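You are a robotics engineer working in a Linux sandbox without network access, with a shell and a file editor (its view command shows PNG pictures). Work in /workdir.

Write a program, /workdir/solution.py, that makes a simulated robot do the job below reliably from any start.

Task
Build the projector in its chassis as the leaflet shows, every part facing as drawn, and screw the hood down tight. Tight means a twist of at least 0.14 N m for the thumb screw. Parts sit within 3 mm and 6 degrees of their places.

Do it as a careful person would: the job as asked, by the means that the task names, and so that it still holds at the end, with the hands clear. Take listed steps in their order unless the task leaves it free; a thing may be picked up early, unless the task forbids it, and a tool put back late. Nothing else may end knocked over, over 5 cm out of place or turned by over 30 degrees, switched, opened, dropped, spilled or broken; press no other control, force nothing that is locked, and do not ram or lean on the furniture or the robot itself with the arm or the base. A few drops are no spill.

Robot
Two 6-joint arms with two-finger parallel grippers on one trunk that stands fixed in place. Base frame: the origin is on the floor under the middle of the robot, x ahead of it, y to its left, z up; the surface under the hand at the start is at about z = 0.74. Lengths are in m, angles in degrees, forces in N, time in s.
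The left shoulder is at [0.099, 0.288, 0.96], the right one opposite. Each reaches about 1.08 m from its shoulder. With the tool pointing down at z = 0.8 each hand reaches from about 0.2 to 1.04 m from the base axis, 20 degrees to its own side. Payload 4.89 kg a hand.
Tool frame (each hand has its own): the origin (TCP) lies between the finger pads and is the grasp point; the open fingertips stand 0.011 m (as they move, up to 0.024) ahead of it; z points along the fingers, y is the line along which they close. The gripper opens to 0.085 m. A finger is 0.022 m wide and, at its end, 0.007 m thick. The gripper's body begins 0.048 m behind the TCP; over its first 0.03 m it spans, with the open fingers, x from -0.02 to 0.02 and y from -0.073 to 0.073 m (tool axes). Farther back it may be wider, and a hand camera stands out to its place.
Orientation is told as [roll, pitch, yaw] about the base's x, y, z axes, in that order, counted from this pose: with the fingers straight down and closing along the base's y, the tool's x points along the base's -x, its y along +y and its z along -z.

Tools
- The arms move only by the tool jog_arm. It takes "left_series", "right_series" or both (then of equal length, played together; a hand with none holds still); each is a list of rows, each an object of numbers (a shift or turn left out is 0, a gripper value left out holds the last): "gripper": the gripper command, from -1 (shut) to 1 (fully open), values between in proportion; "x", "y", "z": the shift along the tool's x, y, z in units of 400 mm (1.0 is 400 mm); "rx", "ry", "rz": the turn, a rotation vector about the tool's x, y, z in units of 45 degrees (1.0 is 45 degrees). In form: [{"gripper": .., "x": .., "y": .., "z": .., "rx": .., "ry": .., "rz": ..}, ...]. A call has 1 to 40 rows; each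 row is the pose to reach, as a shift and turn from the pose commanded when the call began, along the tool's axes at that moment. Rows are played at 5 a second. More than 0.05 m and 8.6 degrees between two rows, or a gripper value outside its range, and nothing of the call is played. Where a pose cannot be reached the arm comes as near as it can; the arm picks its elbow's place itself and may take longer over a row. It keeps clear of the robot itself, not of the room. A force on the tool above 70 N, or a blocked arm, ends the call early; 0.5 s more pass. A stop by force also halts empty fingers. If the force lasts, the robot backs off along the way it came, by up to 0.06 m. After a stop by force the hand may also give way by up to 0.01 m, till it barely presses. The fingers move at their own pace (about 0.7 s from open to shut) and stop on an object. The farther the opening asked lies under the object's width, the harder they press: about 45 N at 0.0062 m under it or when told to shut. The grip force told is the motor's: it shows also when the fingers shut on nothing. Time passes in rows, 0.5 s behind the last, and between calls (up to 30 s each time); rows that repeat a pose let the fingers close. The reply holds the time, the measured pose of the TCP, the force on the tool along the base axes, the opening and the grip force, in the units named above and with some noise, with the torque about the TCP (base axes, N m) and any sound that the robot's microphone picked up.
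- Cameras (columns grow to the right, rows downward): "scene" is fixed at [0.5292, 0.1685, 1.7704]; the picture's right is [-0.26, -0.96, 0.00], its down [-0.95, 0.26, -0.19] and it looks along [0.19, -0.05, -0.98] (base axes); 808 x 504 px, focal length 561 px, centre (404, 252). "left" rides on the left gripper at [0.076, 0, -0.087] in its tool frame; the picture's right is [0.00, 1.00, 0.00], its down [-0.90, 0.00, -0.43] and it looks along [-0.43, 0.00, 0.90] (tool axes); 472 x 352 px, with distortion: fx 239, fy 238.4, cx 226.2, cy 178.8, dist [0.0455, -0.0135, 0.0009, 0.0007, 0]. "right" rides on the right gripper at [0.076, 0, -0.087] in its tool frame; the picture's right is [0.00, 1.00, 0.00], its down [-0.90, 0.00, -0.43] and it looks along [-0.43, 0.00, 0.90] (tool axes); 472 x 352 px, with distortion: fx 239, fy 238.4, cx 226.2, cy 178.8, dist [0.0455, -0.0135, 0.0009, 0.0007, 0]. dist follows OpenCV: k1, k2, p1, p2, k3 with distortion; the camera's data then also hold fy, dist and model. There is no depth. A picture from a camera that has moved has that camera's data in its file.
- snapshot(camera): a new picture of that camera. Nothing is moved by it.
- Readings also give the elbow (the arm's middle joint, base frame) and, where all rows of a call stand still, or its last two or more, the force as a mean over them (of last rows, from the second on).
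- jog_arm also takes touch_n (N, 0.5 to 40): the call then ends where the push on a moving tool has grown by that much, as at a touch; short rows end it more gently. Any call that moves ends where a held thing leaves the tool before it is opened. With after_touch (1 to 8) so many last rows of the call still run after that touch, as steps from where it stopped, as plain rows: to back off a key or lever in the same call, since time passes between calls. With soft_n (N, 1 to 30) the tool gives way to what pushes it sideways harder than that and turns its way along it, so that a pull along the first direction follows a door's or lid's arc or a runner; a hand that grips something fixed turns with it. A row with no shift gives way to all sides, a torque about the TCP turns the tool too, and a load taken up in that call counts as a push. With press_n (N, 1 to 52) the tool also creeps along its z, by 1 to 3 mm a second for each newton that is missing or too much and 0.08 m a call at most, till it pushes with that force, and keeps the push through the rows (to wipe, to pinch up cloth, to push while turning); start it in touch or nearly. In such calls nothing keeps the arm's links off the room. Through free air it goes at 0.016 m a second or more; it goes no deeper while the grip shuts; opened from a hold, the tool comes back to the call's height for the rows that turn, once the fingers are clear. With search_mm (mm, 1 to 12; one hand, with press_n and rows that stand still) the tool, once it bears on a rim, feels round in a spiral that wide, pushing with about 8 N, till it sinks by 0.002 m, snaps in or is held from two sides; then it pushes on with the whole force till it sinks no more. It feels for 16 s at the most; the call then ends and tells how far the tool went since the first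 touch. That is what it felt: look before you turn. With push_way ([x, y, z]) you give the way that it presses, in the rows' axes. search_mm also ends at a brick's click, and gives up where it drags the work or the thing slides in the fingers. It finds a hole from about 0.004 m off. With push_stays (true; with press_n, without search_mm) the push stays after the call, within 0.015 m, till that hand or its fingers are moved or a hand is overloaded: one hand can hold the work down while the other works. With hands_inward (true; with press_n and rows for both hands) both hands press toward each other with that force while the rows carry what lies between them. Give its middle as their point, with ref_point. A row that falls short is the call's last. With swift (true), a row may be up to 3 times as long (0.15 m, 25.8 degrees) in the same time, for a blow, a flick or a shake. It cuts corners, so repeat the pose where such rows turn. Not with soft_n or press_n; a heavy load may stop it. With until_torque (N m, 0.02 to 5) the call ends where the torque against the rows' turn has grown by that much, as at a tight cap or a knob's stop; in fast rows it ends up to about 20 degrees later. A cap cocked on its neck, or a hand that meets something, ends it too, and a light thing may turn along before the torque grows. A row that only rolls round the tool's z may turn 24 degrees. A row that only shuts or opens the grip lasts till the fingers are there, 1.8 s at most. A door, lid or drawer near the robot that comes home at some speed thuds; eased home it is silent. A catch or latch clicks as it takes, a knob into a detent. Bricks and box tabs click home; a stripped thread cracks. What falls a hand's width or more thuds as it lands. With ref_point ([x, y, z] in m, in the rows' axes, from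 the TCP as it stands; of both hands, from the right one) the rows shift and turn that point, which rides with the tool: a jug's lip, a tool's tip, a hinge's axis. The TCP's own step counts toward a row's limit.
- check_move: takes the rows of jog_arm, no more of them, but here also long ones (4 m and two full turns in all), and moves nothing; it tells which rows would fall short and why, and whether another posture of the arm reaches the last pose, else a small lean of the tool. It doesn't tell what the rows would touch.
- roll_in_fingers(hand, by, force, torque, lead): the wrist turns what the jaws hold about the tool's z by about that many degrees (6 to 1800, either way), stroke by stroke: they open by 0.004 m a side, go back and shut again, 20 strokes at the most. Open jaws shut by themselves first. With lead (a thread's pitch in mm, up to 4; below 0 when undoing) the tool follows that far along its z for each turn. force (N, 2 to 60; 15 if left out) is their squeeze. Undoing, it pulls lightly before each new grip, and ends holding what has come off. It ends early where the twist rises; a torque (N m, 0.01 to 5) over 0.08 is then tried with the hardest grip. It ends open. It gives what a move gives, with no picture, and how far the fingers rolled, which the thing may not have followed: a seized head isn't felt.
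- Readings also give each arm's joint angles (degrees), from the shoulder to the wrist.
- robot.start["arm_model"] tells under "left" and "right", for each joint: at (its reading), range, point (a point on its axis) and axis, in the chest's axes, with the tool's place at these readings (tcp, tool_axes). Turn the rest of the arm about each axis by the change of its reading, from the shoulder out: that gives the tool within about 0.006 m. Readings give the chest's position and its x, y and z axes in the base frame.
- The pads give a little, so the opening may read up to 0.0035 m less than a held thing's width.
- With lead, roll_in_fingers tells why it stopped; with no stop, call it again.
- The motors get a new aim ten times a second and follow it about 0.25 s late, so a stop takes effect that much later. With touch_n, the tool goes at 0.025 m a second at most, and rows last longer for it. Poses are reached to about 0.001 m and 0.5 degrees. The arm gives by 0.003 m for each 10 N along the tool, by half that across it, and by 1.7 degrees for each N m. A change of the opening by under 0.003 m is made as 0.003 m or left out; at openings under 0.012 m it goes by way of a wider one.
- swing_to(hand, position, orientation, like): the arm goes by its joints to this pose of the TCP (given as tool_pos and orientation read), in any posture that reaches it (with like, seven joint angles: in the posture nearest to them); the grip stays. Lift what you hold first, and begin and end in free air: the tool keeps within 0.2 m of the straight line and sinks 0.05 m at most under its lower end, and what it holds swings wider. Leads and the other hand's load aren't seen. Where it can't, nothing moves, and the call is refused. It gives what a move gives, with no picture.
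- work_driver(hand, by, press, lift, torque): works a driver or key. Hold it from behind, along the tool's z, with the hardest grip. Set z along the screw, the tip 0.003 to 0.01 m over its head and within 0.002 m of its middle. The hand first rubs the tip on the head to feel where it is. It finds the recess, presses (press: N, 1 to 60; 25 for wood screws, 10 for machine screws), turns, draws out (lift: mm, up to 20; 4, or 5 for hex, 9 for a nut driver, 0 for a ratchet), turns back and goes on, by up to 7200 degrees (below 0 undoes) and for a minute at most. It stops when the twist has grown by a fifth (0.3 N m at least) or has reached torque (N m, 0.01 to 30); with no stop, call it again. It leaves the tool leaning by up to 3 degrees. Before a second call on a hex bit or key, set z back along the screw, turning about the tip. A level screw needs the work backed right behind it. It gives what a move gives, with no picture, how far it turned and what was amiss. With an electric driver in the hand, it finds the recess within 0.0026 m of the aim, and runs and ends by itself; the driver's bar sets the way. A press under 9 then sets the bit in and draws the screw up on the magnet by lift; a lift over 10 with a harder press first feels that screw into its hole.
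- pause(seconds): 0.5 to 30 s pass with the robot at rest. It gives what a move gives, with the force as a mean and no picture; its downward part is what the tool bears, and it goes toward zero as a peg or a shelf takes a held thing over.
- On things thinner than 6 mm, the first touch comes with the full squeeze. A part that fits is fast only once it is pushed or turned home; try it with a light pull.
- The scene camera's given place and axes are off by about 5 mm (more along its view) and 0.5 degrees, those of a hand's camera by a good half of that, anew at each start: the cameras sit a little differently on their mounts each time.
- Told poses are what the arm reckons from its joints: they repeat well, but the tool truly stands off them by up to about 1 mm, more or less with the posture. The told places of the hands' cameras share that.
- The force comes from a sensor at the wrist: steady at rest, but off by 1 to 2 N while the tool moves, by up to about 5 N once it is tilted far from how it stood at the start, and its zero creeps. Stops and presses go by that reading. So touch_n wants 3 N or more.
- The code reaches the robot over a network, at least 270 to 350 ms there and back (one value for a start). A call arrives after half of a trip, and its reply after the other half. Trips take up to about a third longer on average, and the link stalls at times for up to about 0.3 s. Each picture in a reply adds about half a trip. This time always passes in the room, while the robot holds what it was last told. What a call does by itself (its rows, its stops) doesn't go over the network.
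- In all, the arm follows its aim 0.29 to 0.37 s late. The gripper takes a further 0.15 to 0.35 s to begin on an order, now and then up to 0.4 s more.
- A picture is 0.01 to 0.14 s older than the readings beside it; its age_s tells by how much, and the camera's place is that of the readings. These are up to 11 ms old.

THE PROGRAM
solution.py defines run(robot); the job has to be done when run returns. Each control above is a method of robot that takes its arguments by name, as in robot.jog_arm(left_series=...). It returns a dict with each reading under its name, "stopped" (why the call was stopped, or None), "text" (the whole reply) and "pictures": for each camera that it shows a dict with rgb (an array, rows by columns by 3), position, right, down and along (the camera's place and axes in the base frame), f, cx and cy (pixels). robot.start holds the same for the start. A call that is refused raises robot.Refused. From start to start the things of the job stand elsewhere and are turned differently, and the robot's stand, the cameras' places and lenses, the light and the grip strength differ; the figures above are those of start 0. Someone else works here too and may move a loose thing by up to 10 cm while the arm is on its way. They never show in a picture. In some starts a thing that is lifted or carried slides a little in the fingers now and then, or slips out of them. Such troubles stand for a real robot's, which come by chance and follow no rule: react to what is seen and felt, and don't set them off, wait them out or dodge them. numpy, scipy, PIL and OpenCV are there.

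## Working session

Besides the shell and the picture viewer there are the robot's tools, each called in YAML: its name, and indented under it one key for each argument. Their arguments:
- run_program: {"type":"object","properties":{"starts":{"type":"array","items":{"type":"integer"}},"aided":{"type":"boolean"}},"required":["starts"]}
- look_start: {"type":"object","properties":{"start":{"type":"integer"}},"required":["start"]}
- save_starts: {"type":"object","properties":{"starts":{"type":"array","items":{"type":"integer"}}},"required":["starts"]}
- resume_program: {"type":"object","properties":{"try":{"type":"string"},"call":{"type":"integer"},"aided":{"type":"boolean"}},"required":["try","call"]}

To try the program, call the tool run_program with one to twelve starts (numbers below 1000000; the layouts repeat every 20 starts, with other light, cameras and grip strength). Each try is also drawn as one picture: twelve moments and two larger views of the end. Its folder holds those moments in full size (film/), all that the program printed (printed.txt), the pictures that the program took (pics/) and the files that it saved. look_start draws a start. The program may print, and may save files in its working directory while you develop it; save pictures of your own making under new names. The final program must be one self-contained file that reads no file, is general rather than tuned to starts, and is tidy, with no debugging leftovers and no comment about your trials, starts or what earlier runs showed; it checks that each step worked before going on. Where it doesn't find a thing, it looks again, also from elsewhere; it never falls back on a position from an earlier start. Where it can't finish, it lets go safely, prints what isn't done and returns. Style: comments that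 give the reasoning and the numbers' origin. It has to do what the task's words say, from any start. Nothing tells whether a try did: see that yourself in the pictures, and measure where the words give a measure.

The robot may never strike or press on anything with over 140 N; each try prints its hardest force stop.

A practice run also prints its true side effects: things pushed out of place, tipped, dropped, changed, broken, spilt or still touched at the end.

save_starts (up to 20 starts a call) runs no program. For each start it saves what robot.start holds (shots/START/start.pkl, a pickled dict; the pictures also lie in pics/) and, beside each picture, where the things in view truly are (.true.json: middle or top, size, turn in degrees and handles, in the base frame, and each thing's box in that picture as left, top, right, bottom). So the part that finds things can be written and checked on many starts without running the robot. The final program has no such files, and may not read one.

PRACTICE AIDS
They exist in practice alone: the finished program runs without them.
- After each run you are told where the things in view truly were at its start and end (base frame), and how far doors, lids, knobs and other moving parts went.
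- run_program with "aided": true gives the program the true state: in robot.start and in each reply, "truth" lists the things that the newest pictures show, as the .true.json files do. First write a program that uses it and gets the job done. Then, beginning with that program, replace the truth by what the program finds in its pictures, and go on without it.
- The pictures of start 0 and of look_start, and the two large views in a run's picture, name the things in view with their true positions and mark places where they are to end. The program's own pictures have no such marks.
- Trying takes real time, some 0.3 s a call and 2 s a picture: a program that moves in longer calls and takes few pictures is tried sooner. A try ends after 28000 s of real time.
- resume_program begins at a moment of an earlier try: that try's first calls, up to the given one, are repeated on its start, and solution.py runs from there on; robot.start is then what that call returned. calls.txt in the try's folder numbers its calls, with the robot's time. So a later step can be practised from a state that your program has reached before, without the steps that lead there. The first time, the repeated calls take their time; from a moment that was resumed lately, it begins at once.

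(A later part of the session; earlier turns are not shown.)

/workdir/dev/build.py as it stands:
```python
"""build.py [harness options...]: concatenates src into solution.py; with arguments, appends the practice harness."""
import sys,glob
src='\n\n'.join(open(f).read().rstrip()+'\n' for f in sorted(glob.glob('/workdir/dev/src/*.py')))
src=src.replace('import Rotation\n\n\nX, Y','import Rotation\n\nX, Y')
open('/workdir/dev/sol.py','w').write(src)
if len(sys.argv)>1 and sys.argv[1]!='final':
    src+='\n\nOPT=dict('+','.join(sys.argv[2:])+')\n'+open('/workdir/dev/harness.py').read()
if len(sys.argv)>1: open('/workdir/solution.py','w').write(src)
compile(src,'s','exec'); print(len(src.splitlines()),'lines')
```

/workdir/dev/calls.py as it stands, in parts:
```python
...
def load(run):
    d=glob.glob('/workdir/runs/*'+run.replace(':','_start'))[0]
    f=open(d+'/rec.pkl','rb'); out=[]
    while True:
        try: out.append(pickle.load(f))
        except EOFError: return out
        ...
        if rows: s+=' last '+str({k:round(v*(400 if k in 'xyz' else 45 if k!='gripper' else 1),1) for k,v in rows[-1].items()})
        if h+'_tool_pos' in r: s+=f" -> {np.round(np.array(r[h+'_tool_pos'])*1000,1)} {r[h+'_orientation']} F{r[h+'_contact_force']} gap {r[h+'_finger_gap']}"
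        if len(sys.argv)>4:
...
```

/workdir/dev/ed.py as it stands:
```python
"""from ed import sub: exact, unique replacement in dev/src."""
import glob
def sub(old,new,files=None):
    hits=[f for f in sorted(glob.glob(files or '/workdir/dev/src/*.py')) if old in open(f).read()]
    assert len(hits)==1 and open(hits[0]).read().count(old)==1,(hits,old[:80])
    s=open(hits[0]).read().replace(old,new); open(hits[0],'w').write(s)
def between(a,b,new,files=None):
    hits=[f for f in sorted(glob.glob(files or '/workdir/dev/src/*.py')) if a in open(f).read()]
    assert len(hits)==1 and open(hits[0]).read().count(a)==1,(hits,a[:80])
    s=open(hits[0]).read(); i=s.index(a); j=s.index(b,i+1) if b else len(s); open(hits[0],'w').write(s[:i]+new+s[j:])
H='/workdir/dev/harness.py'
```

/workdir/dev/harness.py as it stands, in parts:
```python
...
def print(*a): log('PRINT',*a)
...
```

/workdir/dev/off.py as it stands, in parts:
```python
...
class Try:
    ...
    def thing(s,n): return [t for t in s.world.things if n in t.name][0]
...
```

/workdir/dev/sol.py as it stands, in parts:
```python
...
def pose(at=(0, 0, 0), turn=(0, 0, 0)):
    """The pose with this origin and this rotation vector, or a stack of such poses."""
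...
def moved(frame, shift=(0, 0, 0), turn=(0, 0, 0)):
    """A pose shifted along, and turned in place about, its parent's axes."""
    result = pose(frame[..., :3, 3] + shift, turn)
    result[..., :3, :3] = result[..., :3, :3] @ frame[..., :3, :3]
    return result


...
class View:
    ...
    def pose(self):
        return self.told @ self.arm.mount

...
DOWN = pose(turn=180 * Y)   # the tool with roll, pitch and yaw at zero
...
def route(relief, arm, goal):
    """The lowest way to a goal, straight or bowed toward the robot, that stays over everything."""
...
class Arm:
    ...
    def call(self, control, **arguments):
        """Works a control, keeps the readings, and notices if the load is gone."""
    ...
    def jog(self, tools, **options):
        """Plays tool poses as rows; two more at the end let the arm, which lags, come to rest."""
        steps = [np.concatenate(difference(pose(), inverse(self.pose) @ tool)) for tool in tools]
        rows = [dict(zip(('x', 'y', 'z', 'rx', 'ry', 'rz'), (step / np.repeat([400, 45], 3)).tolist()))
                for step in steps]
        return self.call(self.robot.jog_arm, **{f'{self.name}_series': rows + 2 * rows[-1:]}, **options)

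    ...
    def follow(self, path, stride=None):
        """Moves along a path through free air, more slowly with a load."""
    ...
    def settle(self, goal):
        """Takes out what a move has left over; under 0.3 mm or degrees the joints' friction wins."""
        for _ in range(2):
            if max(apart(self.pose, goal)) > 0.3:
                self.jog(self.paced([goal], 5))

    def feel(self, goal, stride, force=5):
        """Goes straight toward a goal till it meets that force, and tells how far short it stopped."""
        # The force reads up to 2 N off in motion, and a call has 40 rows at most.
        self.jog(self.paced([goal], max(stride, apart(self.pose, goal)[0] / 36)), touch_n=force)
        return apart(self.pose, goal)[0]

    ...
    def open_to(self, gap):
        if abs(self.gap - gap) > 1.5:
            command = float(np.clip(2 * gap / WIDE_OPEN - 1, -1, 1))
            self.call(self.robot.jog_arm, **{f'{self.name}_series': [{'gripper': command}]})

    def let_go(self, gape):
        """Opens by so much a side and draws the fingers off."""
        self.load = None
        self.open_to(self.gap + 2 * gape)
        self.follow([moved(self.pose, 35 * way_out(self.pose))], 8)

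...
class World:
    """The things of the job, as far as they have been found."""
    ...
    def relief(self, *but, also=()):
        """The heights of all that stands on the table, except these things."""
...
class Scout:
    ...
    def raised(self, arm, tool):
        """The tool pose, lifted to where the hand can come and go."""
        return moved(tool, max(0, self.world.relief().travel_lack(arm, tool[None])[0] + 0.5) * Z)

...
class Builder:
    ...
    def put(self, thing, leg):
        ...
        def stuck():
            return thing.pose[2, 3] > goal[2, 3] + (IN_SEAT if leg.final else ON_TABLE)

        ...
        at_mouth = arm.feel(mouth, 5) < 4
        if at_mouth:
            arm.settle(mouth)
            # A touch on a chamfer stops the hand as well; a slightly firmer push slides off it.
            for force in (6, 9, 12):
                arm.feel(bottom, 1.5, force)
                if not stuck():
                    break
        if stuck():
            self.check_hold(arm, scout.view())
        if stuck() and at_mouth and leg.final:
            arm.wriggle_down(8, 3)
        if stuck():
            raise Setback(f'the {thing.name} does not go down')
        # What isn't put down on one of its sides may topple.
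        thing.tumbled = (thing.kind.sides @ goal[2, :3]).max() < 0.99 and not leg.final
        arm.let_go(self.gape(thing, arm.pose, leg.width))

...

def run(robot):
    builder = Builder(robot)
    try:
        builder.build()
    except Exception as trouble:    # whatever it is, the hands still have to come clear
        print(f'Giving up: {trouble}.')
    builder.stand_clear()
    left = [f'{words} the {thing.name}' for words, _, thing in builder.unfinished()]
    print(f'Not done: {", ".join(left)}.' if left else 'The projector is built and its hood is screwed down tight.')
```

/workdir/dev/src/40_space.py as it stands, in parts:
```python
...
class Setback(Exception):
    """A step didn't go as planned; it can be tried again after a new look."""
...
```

run_program:
  starts: [80,81,82,83,84,85,86,87,88,89,91,97]
  aided: true

```text
start 80: the program ran to its end; ended at 1267 s after 392 calls; force stops 0; side effects: none; picture: runs/021_start80/film.png
truly, at the start (base frame, m): finned lamp block middle [0.961, 0.376, 0.761], turned -176.0 degrees; blue light funnel middle [0.695, 0.247, 0.761], turned -15.0 degrees; fresnel lens middle [0.89, 0.395, 0.767], turned -90.0 degrees; picture panel middle [0.89, 0.355, 0.767], turned -90.0 degrees; fresnel lens middle [0.89, 0.275, 0.767], turned -90.0 degrees; fold mirror middle [0.89, 0.315, 0.767], turned -90.0 degrees; lens unit middle [0.653, 0.133, 0.76], turned -25.0 degrees; cooling fan middle [0.742, -0.078, 0.76], turned 175.0 degrees; driver board middle [0.89, 0.235, 0.765], turned -90.0 degrees; projector hood middle [0.753, -0.225, 0.774], turned -17.0 degrees; thumb screw middle [0.622, 0.029, 0.751], turned -15.0 degrees; thumb screw middle [0.821, -0.084, 0.751], turned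 81.0 degrees; projector chassis middle [0.83, 0.07, 0.772], turned -90.0 degrees
truly, at the end (base frame, m): lens unit middle [0.778, 0.002, 0.77], turned -90.0 degrees; projector hood middle [0.83, 0.07, 0.784], turned -90.0 degrees; thumb screw middle [0.778, 0.155, 0.802], turned 141.0 degrees; thumb screw middle [0.882, -0.015, 0.802], turned -162.0 degrees

start 81: the program ran to its end; ended at 1422 s after 440 calls; force stops 0; side effects: none; picture: runs/021_start81/film.png
truly, at the start (base frame, m): finned lamp block middle [0.941, 0.302, 0.761], turned -82.0 degrees; blue light funnel middle [0.659, -0.035, 0.761], turned 151.0 degrees; fresnel lens middle [0.84, 0.295, 0.767], turned -90.0 degrees; picture panel middle [0.84, 0.255, 0.767], turned -90.0 degrees; fresnel lens middle [0.84, 0.175, 0.767], turned -90.0 degrees; fold mirror middle [0.84, 0.215, 0.767], turned -90.0 degrees; lens unit middle [0.717, 0.124, 0.76], turned 142.0 degrees; cooling fan middle [0.763, 0.231, 0.76], turned -116.0 degrees; driver board middle [0.84, 0.135, 0.765], turned -90.0 degrees; projector hood middle [0.775, -0.332, 0.774], turned 17.0 degrees; thumb screw middle [0.578, -0.03, 0.751], turned -42.0 degrees; thumb screw middle [0.622, -0.242, 0.751], turned 137.0 degrees; projector chassis middle [0.78, -0.03, 0.772], turned -90.0 degrees
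truly, at the end (base frame, m): lens unit middle [0.729, -0.098, 0.77], turned -90.0 degrees; projector hood middle [0.78, -0.03, 0.784], turned -90.0 degrees; thumb screw middle [0.728, 0.055, 0.802], turned -155.0 degrees; thumb screw middle [0.832, -0.115, 0.802], turned -77.0 degrees

start 82: the program ran to its end; ended at 1309 s after 404 calls; force stops 0; side effects: none; picture: runs/021_start82/film.png
truly, at the start (base frame, m): finned lamp block middle [1.031, 0.251, 0.761], turned 38.0 degrees; blue light funnel middle [0.669, 0.376, 0.761], turned -148.0 degrees; fresnel lens middle [0.84, 0.345, 0.767], turned -90.0 degrees; picture panel middle [0.84, 0.305, 0.767], turned -90.0 degrees; fresnel lens middle [0.84, 0.225, 0.767], turned -90.0 degrees; fold mirror middle [0.84, 0.265, 0.767], turned -90.0 degrees; lens unit middle [0.575, 0.051, 0.76], turned -29.0 degrees; cooling fan middle [0.88, 0.097, 0.76], turned -33.0 degrees; driver board middle [0.84, 0.185, 0.765], turned -90.0 degrees; projector hood middle [0.695, -0.289, 0.774], turned -69.0 degrees; thumb screw middle [0.759, 0.258, 0.751], turned -54.0 degrees; thumb screw middle [0.635, 0.029, 0.751], turned -179.0 degrees; projector chassis middle [0.78, 0.02, 0.772], turned -90.0 degrees
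truly, at the end (base frame, m): lens unit middle [0.728, -0.048, 0.77], turned -90.0 degrees; projector hood middle [0.781, 0.02, 0.784], turned -90.0 degrees; thumb screw middle [0.832, -0.065, 0.802], turned 133.0 degrees; thumb screw middle [0.728, 0.105, 0.802], turned 137.0 degrees

start 83: the program ran to its end; ended at 1378 s after 427 calls; force stops 0; side effects: none; picture: runs/021_start83/film.png
truly, at the start (base frame, m): finned lamp block middle [0.579, 0.3, 0.761], turned -98.0 degrees; blue light funnel middle [0.673, 0.496, 0.761], turned 88.0 degrees; fresnel lens middle [0.74, 0.395, 0.767], turned -90.0 degrees; picture panel middle [0.74, 0.355, 0.767], turned -90.0 degrees; fresnel lens middle [0.74, 0.275, 0.767], turned -90.0 degrees; fold mirror middle [0.74, 0.315, 0.767], turned -90.0 degrees; lens unit middle [0.831, 0.381, 0.76], turned 26.0 degrees; cooling fan middle [0.618, 0.391, 0.76], turned 42.0 degrees; driver board middle [0.74, 0.235, 0.765], turned -90.0 degrees; projector hood middle [0.569, -0.166, 0.774], turned 171.0 degrees; thumb screw middle [0.552, 0.118, 0.751], turned 112.0 degrees; thumb screw middle [0.459, 0.008, 0.751], turned 58.0 degrees; projector chassis middle [0.68, 0.07, 0.772], turned -90.0 degrees; projector leaflet middle [0.95, 0.016, 0.873], turned -96.0 degrees
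truly, at the end (base frame, m): lens unit middle [0.628, 0.001, 0.77], turned -90.0 degrees; projector hood middle [0.68, 0.069, 0.784], turned -90.0 degrees; thumb screw middle [0.732, -0.015, 0.802], turned 130.0 degrees; thumb screw middle [0.628, 0.154, 0.802], turned 136.0 degrees

start 84: the program ran to its end; ended at 1309 s after 401 calls; force stops 0; side effects: none; picture: runs/021_start84/film.png
truly, at the start (base frame, m): finned lamp block middle [0.503, 0.207, 0.761], turned 71.0 degrees; blue light funnel middle [0.639, 0.321, 0.761], turned -75.0 degrees; fresnel lens middle [0.74, 0.395, 0.767], turned -90.0 degrees; picture panel middle [0.74, 0.355, 0.767], turned -90.0 degrees; fresnel lens middle [0.74, 0.275, 0.767], turned -90.0 degrees; fold mirror middle [0.74, 0.315, 0.767], turned -90.0 degrees; lens unit middle [0.562, 0.317, 0.76], turned 103.0 degrees; cooling fan middle [0.746, -0.076, 0.76], turned 61.0 degrees; driver board middle [0.74, 0.235, 0.765], turned -90.0 degrees; projector hood middle [0.662, -0.268, 0.774], turned -177.0 degrees; thumb screw middle [0.494, -0.124, 0.751], turned 6.0 degrees; thumb screw middle [0.496, 0.111, 0.751], turned 167.0 degrees; projector chassis middle [0.68, 0.07, 0.772], turned -90.0 degrees; projector leaflet middle [0.939, -0.017, 0.873], turned -108.0 degrees
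truly, at the end (base frame, m): lens unit middle [0.628, 0.002, 0.77], turned -90.0 degrees; projector hood middle [0.68, 0.07, 0.784], turned -90.0 degrees; thumb screw middle [0.628, 0.155, 0.802], turned -124.0 degrees; thumb screw middle [0.732, -0.015, 0.802], turned -164.0 degrees

start 85: the program ran to its end; ended at 1334 s after 421 calls; force stops 0; side effects: none; picture: runs/021_start85/film.png
truly, at the start (base frame, m): finned lamp block middle [0.635, 0.174, 0.761], turned -126.0 degrees; blue light funnel middle [0.905, 0.319, 0.761], turned -36.0 degrees; fresnel lens middle [0.79, 0.345, 0.767], turned -90.0 degrees; picture panel middle [0.79, 0.305, 0.767], turned -90.0 degrees; fresnel lens middle [0.79, 0.225, 0.767], turned -90.0 degrees; fold mirror middle [0.79, 0.265, 0.767], turned -90.0 degrees; lens unit middle [0.522, -0.034, 0.76], turned -110.0 degrees; cooling fan middle [0.531, 0.079, 0.76], turned 1.0 degrees; driver board middle [0.79, 0.185, 0.765], turned -90.0 degrees; projector hood middle [0.69, -0.331, 0.774], turned -174.0 degrees; thumb screw middle [0.618, 0.062, 0.751], turned -89.0 degrees; thumb screw middle [0.659, 0.271, 0.751], turned 15.0 degrees; projector chassis middle [0.73, 0.02, 0.772], turned -90.0 degrees
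truly, at the end (base frame, m): lens unit middle [0.678, -0.047, 0.77], turned -90.0 degrees; projector hood middle [0.729, 0.02, 0.784], turned -90.0 degrees; thumb screw middle [0.678, 0.105, 0.802], turned 150.0 degrees; thumb screw middle [0.782, -0.065, 0.802], turned 130.0 degrees

start 86: the program ran to its end; ended at 1540 s after 496 calls; force stops 0; side effects: none; picture: runs/021_start86/film.png
truly, at the start (base frame, m): finned lamp block middle [0.617, 0.183, 0.761], turned 128.0 degrees; blue light funnel middle [0.82, 0.35, 0.761], turned 91.0 degrees; fresnel lens middle [0.74, 0.295, 0.767], turned -90.0 degrees; picture panel middle [0.74, 0.255, 0.767], turned -90.0 degrees; fresnel lens middle [0.74, 0.175, 0.767], turned -90.0 degrees; fold mirror middle [0.74, 0.215, 0.767], turned -90.0 degrees; lens unit middle [0.48, 0.027, 0.76], turned 134.0 degrees; cooling fan middle [0.573, 0.112, 0.76], turned 178.0 degrees; driver board middle [0.74, 0.135, 0.765], turned -90.0 degrees; projector hood middle [0.674, -0.315, 0.774], turned 176.0 degrees; thumb screw middle [0.551, -0.033, 0.751], turned 75.0 degrees; thumb screw middle [0.487, -0.237, 0.751], turned 165.0 degrees; projector chassis middle [0.68, -0.03, 0.772], turned -90.0 degrees; projector leaflet middle [0.923, -0.11, 0.873], turned -92.0 degrees
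truly, at the end (base frame, m): finned lamp block middle [0.707, 0.047, 0.771], turned -90.0 degrees; blue light funnel middle [0.707, 0.009, 0.771], turned -90.0 degrees; fresnel lens middle [0.707, -0.024, 0.772], turned 90.0 degrees; picture panel middle [0.707, -0.045, 0.772], turned 90.0 degrees; fresnel lens middle [0.707, -0.066, 0.772], turned 90.0 degrees; fold mirror middle [0.707, -0.098, 0.772], turned -45.0 degrees; lens unit middle [0.627, -0.097, 0.77], turned -90.0 degrees; cooling fan middle [0.645, 0.027, 0.77], turned 90.0 degrees; driver board middle [0.633, -0.032, 0.77], turned 0.0 degrees; projector hood middle [0.679, -0.029, 0.784], turned -90.0 degrees; thumb screw middle [0.732, -0.115, 0.802], turned -147.0 degrees; thumb screw middle [0.628, 0.055, 0.802], turned -154.0 degrees

start 87: the program ran to its end; ended at 1368 s after 422 calls; force stops 0; side effects: none; picture: runs/021_start87/film.png
truly, at the start (base frame, m): finned lamp block middle [0.6, 0.187, 0.761], turned -173.0 degrees; blue light funnel middle [0.829, 0.383, 0.761], turned 103.0 degrees; fresnel lens middle [0.79, 0.295, 0.767], turned -90.0 degrees; picture panel middle [0.79, 0.255, 0.767], turned -90.0 degrees; fresnel lens middle [0.79, 0.175, 0.767], turned -90.0 degrees; fold mirror middle [0.79, 0.215, 0.767], turned -90.0 degrees; lens unit middle [0.55, 0.05, 0.76], turned -48.0 degrees; cooling fan middle [0.63, -0.057, 0.76], turned -31.0 degrees; driver board middle [0.79, 0.135, 0.765], turned -90.0 degrees; projector hood middle [0.788, -0.327, 0.774], turned -75.0 degrees; thumb screw middle [0.666, -0.199, 0.751], turned -92.0 degrees; thumb screw middle [0.532, -0.248, 0.751], turned -87.0 degrees; projector chassis middle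 [0.73, -0.03, 0.772], turned -90.0 degrees; projector leaflet middle [1.002, -0.06, 0.873], turned -89.0 degrees
truly, at the end (base frame, m): finned lamp block middle [0.758, 0.045, 0.771], turned -90.0 degrees; blue light funnel middle [0.758, 0.009, 0.771], turned -90.0 degrees; fresnel lens middle [0.758, -0.067, 0.772], turned 90.0 degrees; picture panel middle [0.759, -0.046, 0.772], turned -90.0 degrees; fresnel lens middle [0.758, -0.024, 0.772], turned 90.0 degrees; fold mirror middle [0.758, -0.099, 0.772], turned -45.0 degrees; lens unit middle [0.679, -0.098, 0.77], turned -90.0 degrees; cooling fan middle [0.696, 0.025, 0.77], turned 90.0 degrees; driver board middle [0.684, -0.032, 0.77], turned 0.0 degrees; projector hood middle [0.731, -0.03, 0.784], turned -90.0 degrees; thumb screw middle [0.782, -0.116, 0.802], turned -167.0 degrees; thumb screw middle [0.678, 0.054, 0.802], turned -155.0 degrees

start 88: the program ran to its end; ended at 1373 s after 434 calls; force stops 0; side effects: none; picture: runs/021_start88/film.png
truly, at the start (base frame, m): finned lamp block middle [0.69, 0.049, 0.761], turned -45.0 degrees; blue light funnel middle [0.657, -0.066, 0.761], turned 175.0 degrees; fresnel lens middle [0.84, 0.195, 0.767], turned -90.0 degrees; picture panel middle [0.84, 0.155, 0.767], turned -90.0 degrees; fresnel lens middle [0.84, 0.075, 0.767], turned -90.0 degrees; fold mirror middle [0.84, 0.115, 0.767], turned -90.0 degrees; lens unit middle [0.745, 0.185, 0.76], turned -149.0 degrees; cooling fan middle [0.775, 0.052, 0.76], turned 98.0 degrees; driver board middle [0.84, 0.035, 0.765], turned -90.0 degrees; projector hood middle [0.789, -0.498, 0.774], turned 164.0 degrees; thumb screw middle [0.601, -0.352,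 0.751], turned -101.0 degrees; thumb screw middle [0.906, -0.18, 0.751], turned 110.0 degrees; projector chassis middle [0.78, -0.13, 0.772], turned -90.0 degrees
truly, at the end (base frame, m): finned lamp block middle [0.808, -0.054, 0.771], turned -90.0 degrees; blue light funnel middle [0.808, -0.091, 0.771], turned -90.0 degrees; fresnel lens middle [0.808, -0.124, 0.772], turned -90.0 degrees; picture panel middle [0.808, -0.145, 0.772], turned -90.0 degrees; fresnel lens middle [0.808, -0.166, 0.772], turned -90.0 degrees; fold mirror middle [0.808, -0.198, 0.772], turned -45.0 degrees; lens unit middle [0.728, -0.198, 0.77], turned -90.0 degrees; projector hood middle [0.78, -0.13, 0.784], turned -90.0 degrees; thumb screw middle [0.728, -0.046, 0.802], turned -161.0 degrees; thumb screw middle [0.832, -0.215, 0.802], turned -167.0 degrees

start 89: the program ran to its end; ended at 1401 s after 423 calls; force stops 0; side effects: none; picture: runs/021_start89/film.png
truly, at the start (base frame, m): finned lamp block middle [0.529, 0.058, 0.761], turned 178.0 degrees; blue light funnel middle [0.694, 0.205, 0.761], turned -125.0 degrees; fresnel lens middle [0.79, 0.245, 0.767], turned -90.0 degrees; picture panel middle [0.79, 0.205, 0.767], turned -90.0 degrees; fresnel lens middle [0.79, 0.125, 0.767], turned -90.0 degrees; fold mirror middle [0.79, 0.165, 0.767], turned -90.0 degrees; lens unit middle [0.553, -0.08, 0.76], turned -155.0 degrees; cooling fan middle [0.661, 0.115, 0.76], turned 26.0 degrees; driver board middle [0.79, 0.085, 0.765], turned -90.0 degrees; projector hood middle [0.715, -0.349, 0.774], turned 72.0 degrees; thumb screw middle [0.531, -0.254, 0.751], turned -138.0 degrees; thumb screw middle [0.846, -0.055, 0.751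], turned -143.0 degrees; projector chassis middle [0.73, -0.08, 0.772], turned -90.0 degrees
truly, at the end (base frame, m): finned lamp block middle [0.758, -0.004, 0.771], turned -91.0 degrees; blue light funnel middle [0.758, -0.041, 0.771], turned -90.0 degrees; fresnel lens middle [0.758, -0.074, 0.772], turned 90.0 degrees; picture panel middle [0.758, -0.095, 0.772], turned 90.0 degrees; fresnel lens middle [0.757, -0.116, 0.772], turned -90.0 degrees; fold mirror middle [0.758, -0.148, 0.772], turned -45.0 degrees; lens unit middle [0.678, -0.148, 0.77], turned -90.0 degrees; cooling fan middle [0.696, -0.024, 0.77], turned -91.0 degrees; driver board middle [0.684, -0.082, 0.77], turned 0.0 degrees; projector hood middle [0.73, -0.08, 0.784], turned -90.0 degrees; thumb screw middle [0.678, 0.005, 0.802], turned -141.0 degrees; thumb screw middle [0.782, -0.165, 0.802], turned -173.0 degrees

start 91: the program ran to its end; ended at 1518 s after 473 calls; force stops 0; side effects: none; picture: runs/021_start91/film.png
truly, at the start (base frame, m): finned lamp block middle [0.751, 0.059, 0.761], turned -98.0 degrees; blue light funnel middle [0.725, 0.131, 0.761], turned 38.0 degrees; fresnel lens middle [0.89, 0.195, 0.767], turned -90.0 degrees; picture panel middle [0.89, 0.155, 0.767], turned -90.0 degrees; fresnel lens middle [0.89, 0.075, 0.767], turned -90.0 degrees; fold mirror middle [0.89, 0.115, 0.767], turned -90.0 degrees; lens unit middle [0.72, 0.258, 0.76], turned -126.0 degrees; cooling fan middle [0.721, -0.308, 0.76], turned 109.0 degrees; driver board middle [0.89, 0.035, 0.765], turned -90.0 degrees; projector hood middle [0.693, -0.466, 0.774], turned 72.0 degrees; thumb screw middle [0.663, -0.074, 0.751], turned 172.0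 degrees; thumb screw middle [0.933, -0.207, 0.751], turned -111.0 degrees; projector chassis middle [0.83, -0.13, 0.772], turned -90.0 degrees
truly, at the end (base frame, m): finned lamp block middle [0.858, -0.054, 0.771], turned -90.0 degrees; blue light funnel middle [0.858, -0.091, 0.771], turned -90.0 degrees; fresnel lens middle [0.858, -0.124, 0.772], turned -90.0 degrees; picture panel middle [0.858, -0.145, 0.772], turned -90.0 degrees; fresnel lens middle [0.858, -0.166, 0.772], turned -90.0 degrees; fold mirror middle [0.858, -0.199, 0.772], turned -45.0 degrees; lens unit middle [0.777, -0.198, 0.77], turned -90.0 degrees; cooling fan middle [0.796, -0.074, 0.77], turned -90.0 degrees; driver board middle [0.784, -0.132, 0.77], turned 0.0 degrees; projector hood middle [0.83, -0.13, 0.784], turned -90.0 degrees; thumb screw middle [0.882, -0.216, 0.802], turned -162.0 degrees; thumb screw middle [0.778, -0.045, 0.802], turned -15.0 degrees

start 97: the program ran to its end; ended at 1328 s after 424 calls; force stops 0; side effects: none; picture: runs/021_start97/film.png
truly, at the start (base frame, m): finned lamp block middle [0.661, 0.147, 0.761], turned -28.0 degrees; blue light funnel middle [0.722, 0.303, 0.761], turned 113.0 degrees; fresnel lens middle [0.84, 0.395, 0.767], turned -90.0 degrees; picture panel middle [0.84, 0.355, 0.767], turned -90.0 degrees; fresnel lens middle [0.84, 0.275, 0.767], turned -90.0 degrees; fold mirror middle [0.84, 0.315, 0.767], turned -90.0 degrees; lens unit middle [0.747, 0.461, 0.76], turned -36.0 degrees; cooling fan middle [0.591, 0.094, 0.76], turned -17.0 degrees; driver board middle [0.84, 0.235, 0.765], turned -90.0 degrees; projector hood middle [0.78, -0.231, 0.774], turned 100.0 degrees; thumb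 screw middle [0.91, 0.01, 0.751], turned -45.0 degrees; thumb screw middle [0.586, -0.096, 0.751], turned -79.0 degrees; projector chassis middle [0.78, 0.07, 0.772], turned -90.0 degrees
truly, at the end (base frame, m): lens unit middle [0.728, 0.002, 0.77], turned -90.0 degrees; projector hood middle [0.78, 0.07, 0.784], turned -90.0 degrees; thumb screw middle [0.832, -0.015, 0.802], turned 127.0 degrees; thumb screw middle [0.728, 0.155, 0.802], turned -156.0 degrees
```

```bash
cd /workdir/dev; for d in ../runs/021_*; do echo "== ${d##*start} $(grep -c 'is built' $d/log.txt)"; grep -E "PRINT Setb|CRASH|seated False|FAILED" $d/log.txt | sed -E 's/^\[ *([0-9]+) [^]]*\] */\1 /; s/thumb screw/ts/g; s/PRINT Setback in trying to//' | cut -c1-130; done; cat ../runs/021_*/log.txt | grep -E "let go .*screw in seat \(.{1,4} .{1,4} " | sed -E 's/.*in seat //; s/\|[^)]*//; s/gape.*ERR//; s/ yaw.*//' | paste - - 
```

```text
== 80 1
== 81 1
317  fit the first ts: the fingers have not closed on the first ts as they should.
322 study FAILED the first ts is not there (627.3 -246.7 751.5|102.0 -40.4 102.0) ERR(16.4 101.8 0.5 yaw -145 tilt 90/90)
== 82 1
== 83 1
== 84 1
== 85 1
== 86 1
299  fit the hood: the hood has slipped out of the fingers.
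382  fit the first ts: the first ts does not go down.
== 87 1
== 88 1
== 89 1
== 91 1
65  move aside the second ts: the second ts has slipped out of the fingers.
== 97 1
(0.1 0.3 0.0) F [-1.2 -1.7  5.6] (1.9 -0.0 0.5	(-0.4 -0.2 0.2) F [-0.5  1.3  7.3] (0.1 -0.5 1.1
(-0.2 0.1 0.5) F [1.1 0.7 0.1] (-0.1 1.0 1.2	(-0.4 -0.3 -0.4) F [0.4 1.  0.9] (-0.6 1.7 0.6
(-0.2 -0.5 -0.2) F [ 0.6  3.3 -0.9] (-0.3 0.7 0.6	(0.2 -0.4 -1.4) F [0.2 3.9 3.5] (-1.8 0.9 -0.5
(-0.5 0.2 0.6) F [-1.5 -0.2 -0.4] (-0.8 1.2 1.0	(0.0 0.4 -0.7) F [-0.8 -0.6  3.4] (-1.8 0.7 -0.3
(0.4 -0.6 -0.5) F [-1.9  0.6  6.1] (-1.0 -0.1 -0.8	(-1.1 1.5 -0.2) F [2.2 3.1 4.8] (2.1 1.7 -0.8
(0.7 -0.2 0.3) F [-0.1  0.4  0.7] (-0.4 0.9 0.4	(-0.1 -0.1 -0.1) F [0.1 0.  1.2] (-0.4 1.0 0.8
(0.4 -0.1 0.3) F [-0.4 -0.7  1.6] (0.9 -0.3 0.8	(0.3 0.1 0.6) F [0.4 0.4 2.1] (-0.3 -0.7 1.2
(0.1 0.4 -2.9) F [2.8 2.  1.2] (-0.3 1.0 -2.2	(0.2 0.2 -1.0) F [2.8 3.1 1.1] (-0.1 1.1 0.2
(-0.0 0.4 -0.0) F [0.  0.6 1. ] (-0.2 0.6 0.5	(0.2 0.4 0.8) F [-0.6  0.6  1.9] (0.1 0.3 0.5
(-0.2 -0.2 -0.3) F [-0.8 -3.   5. ] (-1.6 -1.6 -0.7	(0.8 0.1 0.6) F [-1.6 -5.2  1.4] (-1.1 -1.3 1.0
(0.9 -0.5 -0.1) F [ 2.3 -0.9  2.3] (-0.1 -0.3 1.0	(1.0 0.2 1.0) F [ 0.7 -3.3  1.9] (-0.2 -0.4 0.9
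(-0.3 0.6 -0.2) F [-0.7 -1.1  0.7] (0.8 0.2 -0.5	(0.1 0.7 0.8) F [ 1.1  2.3 -2.1] (0.7 0.1 0.4
```

```bash
cd /workdir/dev; W=170 ./lg 021:86 355 425 | head -40; cat sc1.py | head -30; python sc1.py 021 | tail -30
```

```text
359 seen hood 2 r (679.9 -30.8 776.2|0 0 -90.3) s51654 v0.94 e0.95 w0.94 ERR(-.1 -.8 1.1 yaw -0)
359 refit chassis (0 0 0|0 0 0) ERR(.4 -.6 1.1 yaw -0)
359 seated True hood (.2 -.5 -.3|0 0 -.2)
363 seen first thumb screw 2 r (549.8 -40.6 752.2|58.1 -75.7 58.1) s1491 v0.62 e0.92 w0.90 ERR(.9 .2 1.2 yaw -3 tilt 90/90)
363 plan first thumb screw right width 22 final lean 45->45 tip [-2.8 . -2.8]
367 refit first thumb screw (-.7 -1.4 -.2|0 0 0) ERR(.2 -1.2 .9 yaw -176 tilt 90/90)
374 hold (.1 -.1 .1|0 0 0) ERR(-2.4 -4.1 1.9 yaw -5 tilt 0/12)
374 refit hood (-1 -1.2 -.8|0 0 0) ERR(-1.1 -2 .4 yaw -0)
378 reply jog_arm ["stopped in row 6 (right hand): touch"]
379 reply jog_arm ["stopped in row 5 (right hand): touch"]
380 reply jog_arm ["stopped in row 7 (right hand): touch"]
381 hold (0 0 0|0 0 0) ERR(-2.6 -3.5 1.6 yaw -6 tilt 0/13)
382 reply jog_arm ['the right tool went since first touch: [.0019, .0004, -.007]', 'stopped in row 5 (right hand): it sank and bears again, or is held from two sides; com
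382 Setback fit first thumb screw: first thumb screw does not go down.
385 hold (2.6 .2 2.7|.1 .2 0) ERR(1.4 2.2 6 yaw 98 tilt 90/47)
389 reply jog_arm ["stopped in row 6 (right hand): touch"]
389 let go first thumb screw in seat (-74.4 -180.6 -63.2|119.7 -15.6 119.5) F [-.1 1.2 2.1] gape 8 ERR(1.2 0 3.8 yaw 98 tilt 90/60)
396 seen hood 2 r (680.8 -29.6 776.2|0 0 -89.8) s53599 v0.94 e0.96 w0.95 ERR(.7 -.6 1.1 yaw 0)
396 refit chassis (0 0 0|0 0 0) ERR(.4 -.6 1.1 yaw -0)
396 seated True hood (-.9 .4 -.3|0 0 .3)
400 seen first thumb screw 2 r (549.6 -43.2 753.6|51.2 -57.8 73) s817 v0.66 e0.68 w0.67 ERR(-.6 -1.6 3 yaw -9 tilt 71/60)
404 seen first thumb screw 2 r (549.7 -41.7 753.3|39.4 -51.8 66.9) s1001 v0.62 e0.83 w0.77 ERR(.6 -.9 1.4 yaw -22 tilt 61/60)
404 plan first thumb screw right width 22 final lean 31->30 tip [-2. . -3.5]
408 refit first thumb screw (-.1 -1.1 0|0 0 .1) ERR(.5 -2 1.3 yaw -21 tilt 61/60)
414 hold (.1 .1 .1|0 0 0) ERR(.5 -.3 .6 yaw -11 tilt 0/1)
414 refit hood (-.1 -.5 -.1|0 0 .1) ERR(.7 -1.2 1 yaw 0)
418 reply jog_arm ["stopped in row 13 (right hand): touch"]
418 let go first thumb screw in seat (.4 -.1 .3|.3 0 -59.6) F [-.4 -.7 1.6] gape 8 ERR(.9 -.3 .8 yaw -11)
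425 seen first thumb screw 2 r (732.9 -115 815.9|-.4 -1.2 -40.4) s1290 v0.78 e0.92 w0.89 ERR(1.1 -.1 .8 yaw 98 tilt 1/0)
425 refit hood (.3 .3 .1|0 0 0) ERR(.9 -.8 1.1 yaw 0)
425 seated True first thumb screw (.4 -.4 .2|.6 -1.2 49.3)
"""screw insertions in the logs: hold error, hood refit, outcome"""
import sys,glob,re
for b in sys.argv[1:]:
  for d in sorted(glob.glob(f'/workdir/runs/{b}_*')):
    L=open(d+'/log.txt').read().split('\n')
    for i,l in enumerate(L):
        if 'refit hood' in l and ' hold ' in L[i-1]:
            rest=[]
            for m in L[i+1:i+9]:
                if 'touch"' in m: rest.append('T'+re.search(r'row (\d+)',m)[1])
                if 'first touch' in m: rest.append('W'+re.search(r'\[-?0[^\]]*\]',m)[0])
                if 'let go' in m: rest.append(re.search(r'in seat \(([^|]*)',m)[1]); break
                if 'Setback' in m: rest.append('SETBACK'); break
            print(d[-11:].replace('_start',':').strip('/'),l[1:4],'hold',re.search(r'\(([^|]*)',L[i-1])[1],'| refit',re.search(r'\(([^)]*)',l)[1].replace('0.0 0.0 ','').replace('|-','|'),'|',*rest)
021:80 309 hold -0.2 0.2 -0.1 | refit 0.3 0.2 -0.2|0.0 -0.0 0.0 | 0.1 0.3 0.0
021:80 335 hold 2.5 0.1 -0.7 | refit -0.2 0.4 0.6|0.0 -0.0 0.0 | -0.4 -0.2 0.2
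021:81 354 hold -0.1 0.1 -0.1 | refit 0.5 -0.4 -0.1|0.0 -0.0 0.0 | T10 -0.2 0.1 0.5
021:81 381 hold -0.2 -0.0 -0.1 | refit -0.5 0.7 0.2|0.0 | T13 -0.4 -0.3 -0.4
021:82 320 hold -0.2 -0.2 -0.1 | refit 0.5 -0.6 -0.2|0.0 -0.0 -0.0 | T11 -0.2 -0.5 -0.2
021:82 344 hold -0.0 -0.2 -0.0 | refit -0.9 0.7 0.5|0.0 -0.0 0.0 | 0.2 -0.4 -1.4
021:83 347 hold 0.0 0.3 -0.0 | refit 0.5 -0.1 -0.4|0.0 | T12 -0.5 0.2 0.6
021:83 371 hold 0.1 0.0 0.1 | refit -1.3 0.5 -0.4|0.0 -0.0 0.0 | 0.0 0.4 -0.7
021:84 316 hold -0.0 -0.2 0.0 | refit 0.3 0.1 0.1|-0.0 | 0.4 -0.6 -0.5
021:84 342 hold 0.2 0.2 0.1 | refit -1.0 0.1 0.1|0.0 -0.0 -0.1 | T6 T6 T7 W[0.0016, 0.0013, -0.009] -1.1 1.5 -0.2
021:85 317 hold -0.2 0.2 -0.1 | refit -0.1 0.2 -0.6|0.0 -0.0 0.0 | T13 0.7 -0.2 0.3
021:85 363 hold -0.2 0.0 -0.2 | refit -0.2 -0.0 1.0|0.0 -0.0 -0.0 | T13 -0.1 -0.1 -0.1
021:86 374 hold 0.1 -0.1 0.1 | refit -1.0 -1.2 -0.8|0.0 -0.0 -0.0 | T6 T5 T7 W[0.0019, 0.0004, -0.007] SETBACK
021:86 414 hold 0.1 0.1 0.1 | refit -0.1 -0.5 -0.1|0.0 -0.0 0.1 | T13 0.4 -0.1 0.3
021:86 438 hold -0.3 0.2 -0.2 | refit -1.1 -0.3 -0.0|0.0 -0.0 -0.0 | T12 0.3 0.1 0.6
021:87 339 hold -2.9 0.1 3.0 | refit -0.1 -0.2 0.1|0.0 -0.0 -0.0 | T14 0.1 0.4 -2.9
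021:87 364 hold -0.0 0.0 -0.0 | refit -0.6 0.5 0.7|0.0 | T13 0.2 0.2 -1.0
021:88 352 hold 0.1 0.0 0.1 | refit -0.2 -0.3 0.2|0.0 -0.0 0.0 | T12 -0.0 0.4 -0.0
021:88 376 hold 0.1 -0.0 0.1 | refit -0.4 0.4 -0.4|0.0 -0.0 -0.0 | T12 0.2 0.4 0.8
021:89 344 hold -0.0 -0.1 -0.0 | refit -1.1 -1.2 -0.6|0.0 -0.0 0.0 | -0.2 -0.2 -0.3
021:89 368 hold 0.1 0.1 0.1 | refit -1.3 -0.4 0.4|0.0 -0.0 -0.0 | T10 0.8 0.1 0.6
021:91 371 hold 0.0 0.2 0.0 | refit 0.4 0.2 0.6|-0.0 | T13 0.9 -0.5 -0.1
021:91 415 hold 0.2 0.2 0.1 | refit -0.5 0.3 -0.4|0.0 -0.0 -0.0 | T10 1.0 0.2 1.0
021:97 340 hold -0.3 0.1 -0.2 | refit -0.1 0.1 0.3|0.0 | T12 -0.3 0.6 -0.2
021:97 365 hold 0.3 0.1 0.2 | refit -0.7 0.0 0.1|0.0 -0.0 -0.1 | T13 0.1 0.7 0.8
```

```bash
cd /workdir/dev; python calls.py 021:86 367 383 screw | sed -E 's/last \{[^}]*\}//; s/\(\[4[89][0-9].0, -23[0-9].0[^)]*\)//' | cut -c1-170; echo; python calls.py 021:84 335 350 screw | sed -E 's/last \{[^}]*\}//' | cut -c1-200; cat zoom.py | head -20; cat off.py | head -40
```

```text
367 snapshot right rows 0 {} [([551.0, -33.0, 751.0], 75.0, 90), ] 
368 jog_arm right rows 11 {touch_n: 5}  -> [544.5 -55.3 802.1] [0.1, -44.8, 75.1] F[0.3, 0.9, 1.4] gap 0.0381 [([551.0, -33.0, 751.0], 75.0, 90), ] 
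369 jog_arm right rows 11 {touch_n: 5}  -> [544.3 -55.5 767.6] [0.3, -45.3, 74.9] F[0.3, 1.2, 1.1] gap 0.0381 [([551.0, -33.0, 751.0], 75.0, 90), ] 
370 jog_arm right rows 1 {}  -> [544.2 -55.6 767.7] [-0.4, -45.5, 75.4] F[0.1, 1.4, 1.8] gap 0.0219 [([550.0, -32.0, 751.0], 164.0, 90), ] 
371 jog_arm right rows 7 {}  -> [544.5 -55.4 801.9] [-0.4, -45.5, 75.4] F[0.1, 1.0, 0.4] gap 0.0219 [([551.0, -32.0, 785.0], 164.0, 90), ] 
372 jog_arm right rows 22 {}  -> [661.  -99.9 862.6] [38.4, 19.9, -69.0] F[-0.6, 0.6, 0.1] gap 0.0219 [([676.0, -89.0, 837.0], -85.0, 30), ] 
373 jog_arm right rows 11 {}  -> [ 716.8 -123.1  857.7] [-0.3, 44.6, -150.4] F[-0.3, 0.5, -0.2] gap 0.0219 [([733.0, -112.0, 832.0], -145.0, 12), ] 
374 snapshot right rows 0 {} [([733.0, -112.0, 832.0], -145.0, 12), ] 
375 jog_arm right rows 6 {touch_n: 5}  -> [ 717.1 -124.   842.7] [-0.3, 44.5, -150.9] F[0.1, 0.5, -0.3] gap 0.0219 [([733.0, -113.0, 817.0], -145.0, 12), ] 
376 jog_arm right rows 3 {}  -> [ 716.2 -124.   842.7] [0.4, 44.3, -149.9] F[0.7, 1.1, 0.2] gap 0.0219 [([732.0, -113.0, 817.0], -144.0, 12), ] 
377 jog_arm right rows 3 {}  -> [ 716.8 -124.7  842.4] [-0.3, 44.5, -150.4] F[0.1, 0.8, 0.5] gap 0.0219 [([733.0, -114.0, 817.0], -145.0, 12), ] 
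378 jog_arm right rows 12 {touch_n: 6}  -> [ 716.8 -124.8  840.4] [-0.2, 44.9, -150.3] F[0.4, 0.5, 1.6] gap 0.0219 [([733.0, -114.0, 815.0], -144.0, 12), ] stopped in row
379 jog_arm right rows 11 {touch_n: 9}  -> [ 716.5 -124.3  840.4] [0.3, 44.8, -150.4] F[-0.3, 0.4, 1.7] gap 0.0219 [([733.0, -114.0, 815.0], -145.0, 13), ] stopped in row
380 jog_arm right rows 11 {touch_n: 12}  -> [ 716.5 -124.3  840.4] [-0.1, 44.4, -150.6] F[-0.5, 0.2, 2.0] gap 0.0219 [([733.0, -114.0, 815.0], -145.0, 13), ] stopped in r
381 snapshot right rows 0 {} [([733.0, -114.0, 815.0], -145.0, 13), ] 
382 jog_arm right rows 5 {press_n: 8, search_mm: 3, push_way: [-0.6996633405133654, 0.0012469894344225019, 0.714471591428959]}  -> [ 718.3 -123.9  833.4] [0.2, 44.7, -148
383 jog_arm right rows 22 {}  -> [596.4 -75.1 852. ] [37.4, -23.8, 0.4] F[0.6, 0.8, 0.4] gap 0.0216 [([603.0, -56.0, 826.0], 10.0, 43), ] 

335 snapshot right rows 0 {} [([494.0, -124.0, 751.0], 6.0, 90), ([733.0, -15.0, 807.0], -150.0, 0)] 
336 jog_arm right rows 10 {touch_n: 5}  -> [ 470.8 -125.7  800.3] [0.0, 45.0, -173.9] F[0.3, 1.1, 2.3] gap 0.038 [([494.0, -124.0, 751.0], 6.0, 90), ([733.0, -15.0, 807.0], -150.0, 0)] 
337 jog_arm right rows 11 {touch_n: 5}  -> [ 470.7 -125.7  765.6] [0.1, 44.9, -174.4] F[0.5, 2.2, 1.5] gap 0.038 [([494.0, -124.0, 751.0], 6.0, 90), ([733.0, -15.0, 807.0], -150.0, 0)] 
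338 jog_arm right rows 1 {}  -> [ 470.7 -125.6  765.7] [0.0, 44.9, -174.4] F[0.6, 2.1, 1.5] gap 0.022 [([494.0, -123.0, 751.0], -84.0, 90), ([733.0, -15.0, 807.0], -150.0, 0)] 
339 jog_arm right rows 7 {}  -> [ 470.8 -125.8  800.9] [0.0, 44.9, -174.4] F[0.6, 2.1, 0.1] gap 0.022 [([495.0, -123.0, 786.0], -69.0, 90), ([733.0, -15.0, 807.0], -150.0, 0)] 
340 jog_arm right rows 22 {}  -> [609.3 131.1 854.9] [-8.6, -43.9, 55.6] F[1.1, 1.8, 2.5] gap 0.022 [([621.0, 140.0, 831.0], -131.0, 6), ([733.0, -15.0, 807.0], -150.0, 0)] 
341 jog_arm right rows 3 {}  -> [617.3 144.8 856.1] [-0.2, -45.4, 45.3] F[0.9, 2.6, 3.0] gap 0.022 [([628.0, 155.0, 832.0], -135.0, 0), ([733.0, -15.0, 807.0], -150.0, 0)] 
342 snapshot right rows 0 {} [([628.0, 155.0, 832.0], -135.0, 0), ([733.0, -15.0, 807.0], -150.0, 0)] 
343 jog_arm right rows 5 {touch_n: 5}  -> [616.9 145.  842.7] [-0.4, -44.9, 45.0] F[0.8, 2.7, 3.7] gap 0.022 [([627.0, 155.0, 819.0], -135.0, 1), ([733.0, -15.0, 807.0], -150.0, 0)] 
344 jog_arm right rows 3 {}  -> [616.9 145.2 841.5] [0.3, -44.8, 44.5] F[0.6, 1.9, 3.5] gap 0.022 [([627.0, 155.0, 818.0], -135.0, 0), ([733.0, -15.0, 807.0], -150.0, 0)] 
345 jog_arm right rows 3 {}  -> [616.2 144.  842.3] [0.0, -45.3, 45.1] F[1.3, 2.5, 2.7] gap 0.022 [([627.0, 155.0, 818.0], -135.0, 0), ([733.0, -15.0, 807.0], -150.0, 0)] 
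346 jog_arm right rows 13 {touch_n: 6}  -> [616.4 144.2 838.8] [0.0, -45.4, 45.1] F[1.4, 2.4, 4.8] gap 0.022 [([627.0, 155.0, 815.0], -135.0, 1), ([733.0, -15.0, 807.0], -150.0, 0)] stopped in row 6 (
347 jog_arm right rows 11 {touch_n: 9}  -> [616.5 144.6 838.7] [-0.4, -45.4, 45.0] F[1.9, 2.8, 4.2] gap 0.022 [([627.0, 155.0, 815.0], -135.0, 2), ([733.0, -15.0, 807.0], -150.0, 0)] stopped in row 6 
348 jog_arm right rows 11 {touch_n: 12}  -> [616.8 144.3 838.5] [0.2, -45.1, 44.5] F[1.4, 2.7, 4.2] gap 0.022 [([627.0, 154.0, 815.0], -135.0, 6), ([732.0, -15.0, 807.0], -150.0, 0)] stopped in row 7 
349 snapshot right rows 0 {} [([627.0, 154.0, 815.0], -135.0, 6), ([733.0, -15.0, 807.0], -150.0, 0)] 
350 jog_arm right rows 5 {press_n: 8, search_mm: 3, push_way: [0.7083398377245289, -0.0024639515971557058, 0.7058672702675162]}  -> [618.  145.7 829.4] [-0.2, -45.8, 44.9] F[2.2, 3.1, 4.8] gap 0.0216 
"""zoom.py RUN:start,n,thing[,state] ...: crops with and without overlay"""
from off import *
ims=[]; T={}
for a in sys.argv[1:]:
    r,n,th,*st=a.split(','); t=T[r]=T.get(r) or Try(r); T={r:t}; n=max(k for k in t.states if k<=int(n)); t.state(int(st[0]) if st else n); v=t.view(n)
    c=np.clip(v.project(t.thing(th).pose[:3,3]),90,v.size-90).astype(int)
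    ims+=[draw(v,b,t.world,1.9,(*(c-90),*(c+90))) for b in ([],t.world.placed())]
sheet(ims,4)
"""Offline access to recorded tries."""
import sys,pickle,subprocess,glob
subprocess.run(['python','/workdir/dev/build.py'],capture_output=True)
sys.path.insert(0,'/workdir/dev')
from sol import *
import sol
np.set_printoptions(suppress=True,linewidth=170,precision=2)
def load(path):
    out=[]
    with open(path,'rb') as f:
        while True:
            try: out.append(pickle.load(f))
            except Exception: return out
def ps(T):
    e=Rotation.from_matrix(T[:3,:3]).as_rotvec(degrees=True); return '(%.1f %.1f %.1f|%.1f %.1f %.1f)'%(*T[:3,3],*e)
class Try:
    def __init__(s,d):
        if not d.startswith('/'): d=glob.glob('/workdir/runs/*'+d.replace(':','_start'))[0]
        s.dir=d; s.rec=load(d+'/rec.pkl'); s.states={x[0]:x for x in load(d+'/states.pkl')}; s.start=s.rec[0][2]; s.world=World(s); s.scout=Scout(s.world)
        s.named={t.name:t for t in s.world.things}
    def thing(s,n): return [t for t in s.world.things if n in t.name][0]
    def arm(s,n): return s.world.arms[s.rec[n][1]['camera']=='right']
    def state(s,n):
        n=min([k for k in s.states if k>=n] or [max(s.states)])
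        for k in sorted(s.states):
            if k<=n or n>47: s.arm(k).mount=s.states[k][1]; s.arm(k).zero=(s.states[k]+(np.zeros(3),))[6]
        _,m,level,table,poses,ld=s.states[n][:6]; w=s.world; w.level=level
        if table is not None: w.table=Shape([Solid(table,'table')])
        for t in w.things: t.pose=poses.get(t.name)
        return ld
    def view(s,n):
        k=n
        while s.rec[k][0]=='snapshot': k-=1
        a=s.arm(n); a.readings.update(s.rec[k][2]); v=View(s.rec[n][2]['pictures'][a.name],a); v.n=n; return v
def draw(v,bodies=(),world=None,s=1,crop=None,rot=True):
    x0,y0,x1,y1=crop or (0,0,*v.size)
    im=cv2.resize(v.rgb[y0:y1,x0:x1,::-1].clip(0,255).astype('u1'),None,fx=s,fy=s,interpolation=cv2.INTER_CUBIC); im=(255*(im/255.)**0.8).astype('u1')
    for sh,T in bodies:
        o=Outline(v,sh,T,[b for b in bodies if b[1] is not T or b[0] is not sh]+([(world.table,pose(world.level*Z))] if world and world.table else []))
        if not len(o.index): continue
```

```bash
cd /workdir/dev; python sc1.py 017 018 019 020 > out/sc.txt; wc -l < out/sc.txt; grep -E "W\[|SETBACK" out/sc.txt | cut -c1-150; python - <<'E'
from ed import *
sub("""        if stuck():
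            raise Setback(f'the {thing.name} does not go down')
""","""        if stuck():
            arm.follow([scout.raised(arm, arm.pose)], 8)
            raise Setback(f'the {thing.name} does not go down')
""")
E
python - <<'E'
import pickle,glob,numpy as np,re
from calls import load
for s in (80,81,82,83,84,85,86,87,88,89,91,97):
    R=load(f'021:{s}'); out=[]; F=0
    for i,(n,kw,r) in enumerate(R):
        if n=='roll_in_fingers' and r['stopped']:
            out.append((r['stopped'][-25:],[l[:110] for l in r['text'].split('\n') if not l.startswith(('left','right','chest','time'))][:1]))
        for h in ('left','right'):
            if h+'_contact_force' in r: F=max(F,np.linalg.norm(r[h+'_contact_force']))
    print(s,'maxF %.0f'%F,out if s==80 else [o[0] for o in out])
E
```

```text
63
017:51 358 hold -0.2 0.3 -0.1 | refit 0.7 0.4 1.3|0.0 -0.0 0.9 | T6 T5 T6 W[-0.0031, -0.002, -0.0086] 1.5 -3.8 -0.0
019:34 495 hold -0.1 0.0 -0.2 | refit 0.2 -0.3 0.0|0.0 -0.0 0.0 | T6 T6 T7 W[-0.0027, 0.0015, -0.0081] -1.3 -3.3 1.6
80 maxF 7 [('e to the torque asked for', ['fingers rolled: 556.0']), ('e to the torque asked for', ['fingers rolled: 561.0'])]
81 maxF 7 ['e to the torque asked for', 'e to the torque asked for']
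82 maxF 6 ['e to the torque asked for', 'e to the torque asked for']
83 maxF 8 ['e to the torque asked for', 'e to the torque asked for']
84 maxF 6 ['e to the torque asked for', 'e to the torque asked for']
85 maxF 4 ['e to the torque asked for', 'e to the torque asked for']
86 maxF 11 ['e to the torque asked for', 'e to the torque asked for']
87 maxF 7 ['e to the torque asked for', 'e to the torque asked for']
88 maxF 5 ['e to the torque asked for', 'e to the torque asked for']
89 maxF 6 ['e to the torque asked for', 'e to the torque asked for']
91 maxF 6 ['e to the torque asked for', 'e to the torque asked for']
97 maxF 7 ['e to the torque asked for', 'e to the torque asked for']
```

```bash
cd /workdir/dev; grep -h "heard" ../runs/02[01]_*/log.txt | sed 's/.*heard: //' | tr -d "']" | tr ',' '\n' | sed 's/^ //' | cut -c1-30 | sort | uniq -c; python build.py; tail -4 ../runs/021_start80/calls.txt | cut -c1-150; python - <<'E'
from calls import load
import numpy as np
R=load('021:80'); P=[]
for i,(n,kw,r) in enumerate(R):
    if n=='roll_in_fingers' and r['stopped']:
        h=kw['hand']; P.append((h,r[h+'_tool_pos'],r[h+'_orientation'])); print(i,P[-1])
open('/workdir/solution.py','w').write(open('sol.py').read()+f'''

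def run(robot):
    w=World(robot); f=open('log.txt','w')
    for h,p,o in {P!r}:
        a=w.arms[h=='right']; home=a.pose
        T=pose(1000*np.array(p),Rotation.from_euler('xyz',o,degrees=True).as_rotvec(degrees=True))@DOWN
        a.follow(route(w.relief(),a,moved(T,(-40,0,70)))); a.open_to(36); a.follow([moved(T,30*Z)],10); a.feel(T,4); a.settle(T); a.open_to(12)
        for k in range(14):
            r=a.jog([a.pose@pose(turn=(0 if k==0 else 1.5)*Z)]); r=a.call(robot.pause,seconds=0.5)
            tr=robot.snapshot(camera=h).get('truth') if k==0 else r.get('truth')
            t=min([t for t in tr if 'screw' in t['name']],key=lambda t:np.linalg.norm(np.subtract(t['centre'],p)))
            print(h,k,'hand yaw',r[h+'_orientation'][2],'torque',r[h+'_wrist_torque'][2],'screw',t['yaw'],'grip',r[h+'_grip_force'],file=f,flush=True)
            if k==0: z=r[h+'_wrist_torque'][2]
            if abs(r[h+'_wrist_torque'][2]-z)>0.26: break
        a.let_go(7); a.follow(route(w.relief(),a,home))
''')
E
```

```text
      3 thud
1958 lines
389 1256.8 s snapshot
390 1261.3 s jog_arm
391 1261.6 s snapshot
392 1266.7 s jog_arm
363 ('right', [0.8816, -0.0165, 0.8306], [-0.6, -2.8, 46.5])
384 ('left', [0.7784, 0.1553, 0.8323], [0.4, -0.2, 6.6])
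```

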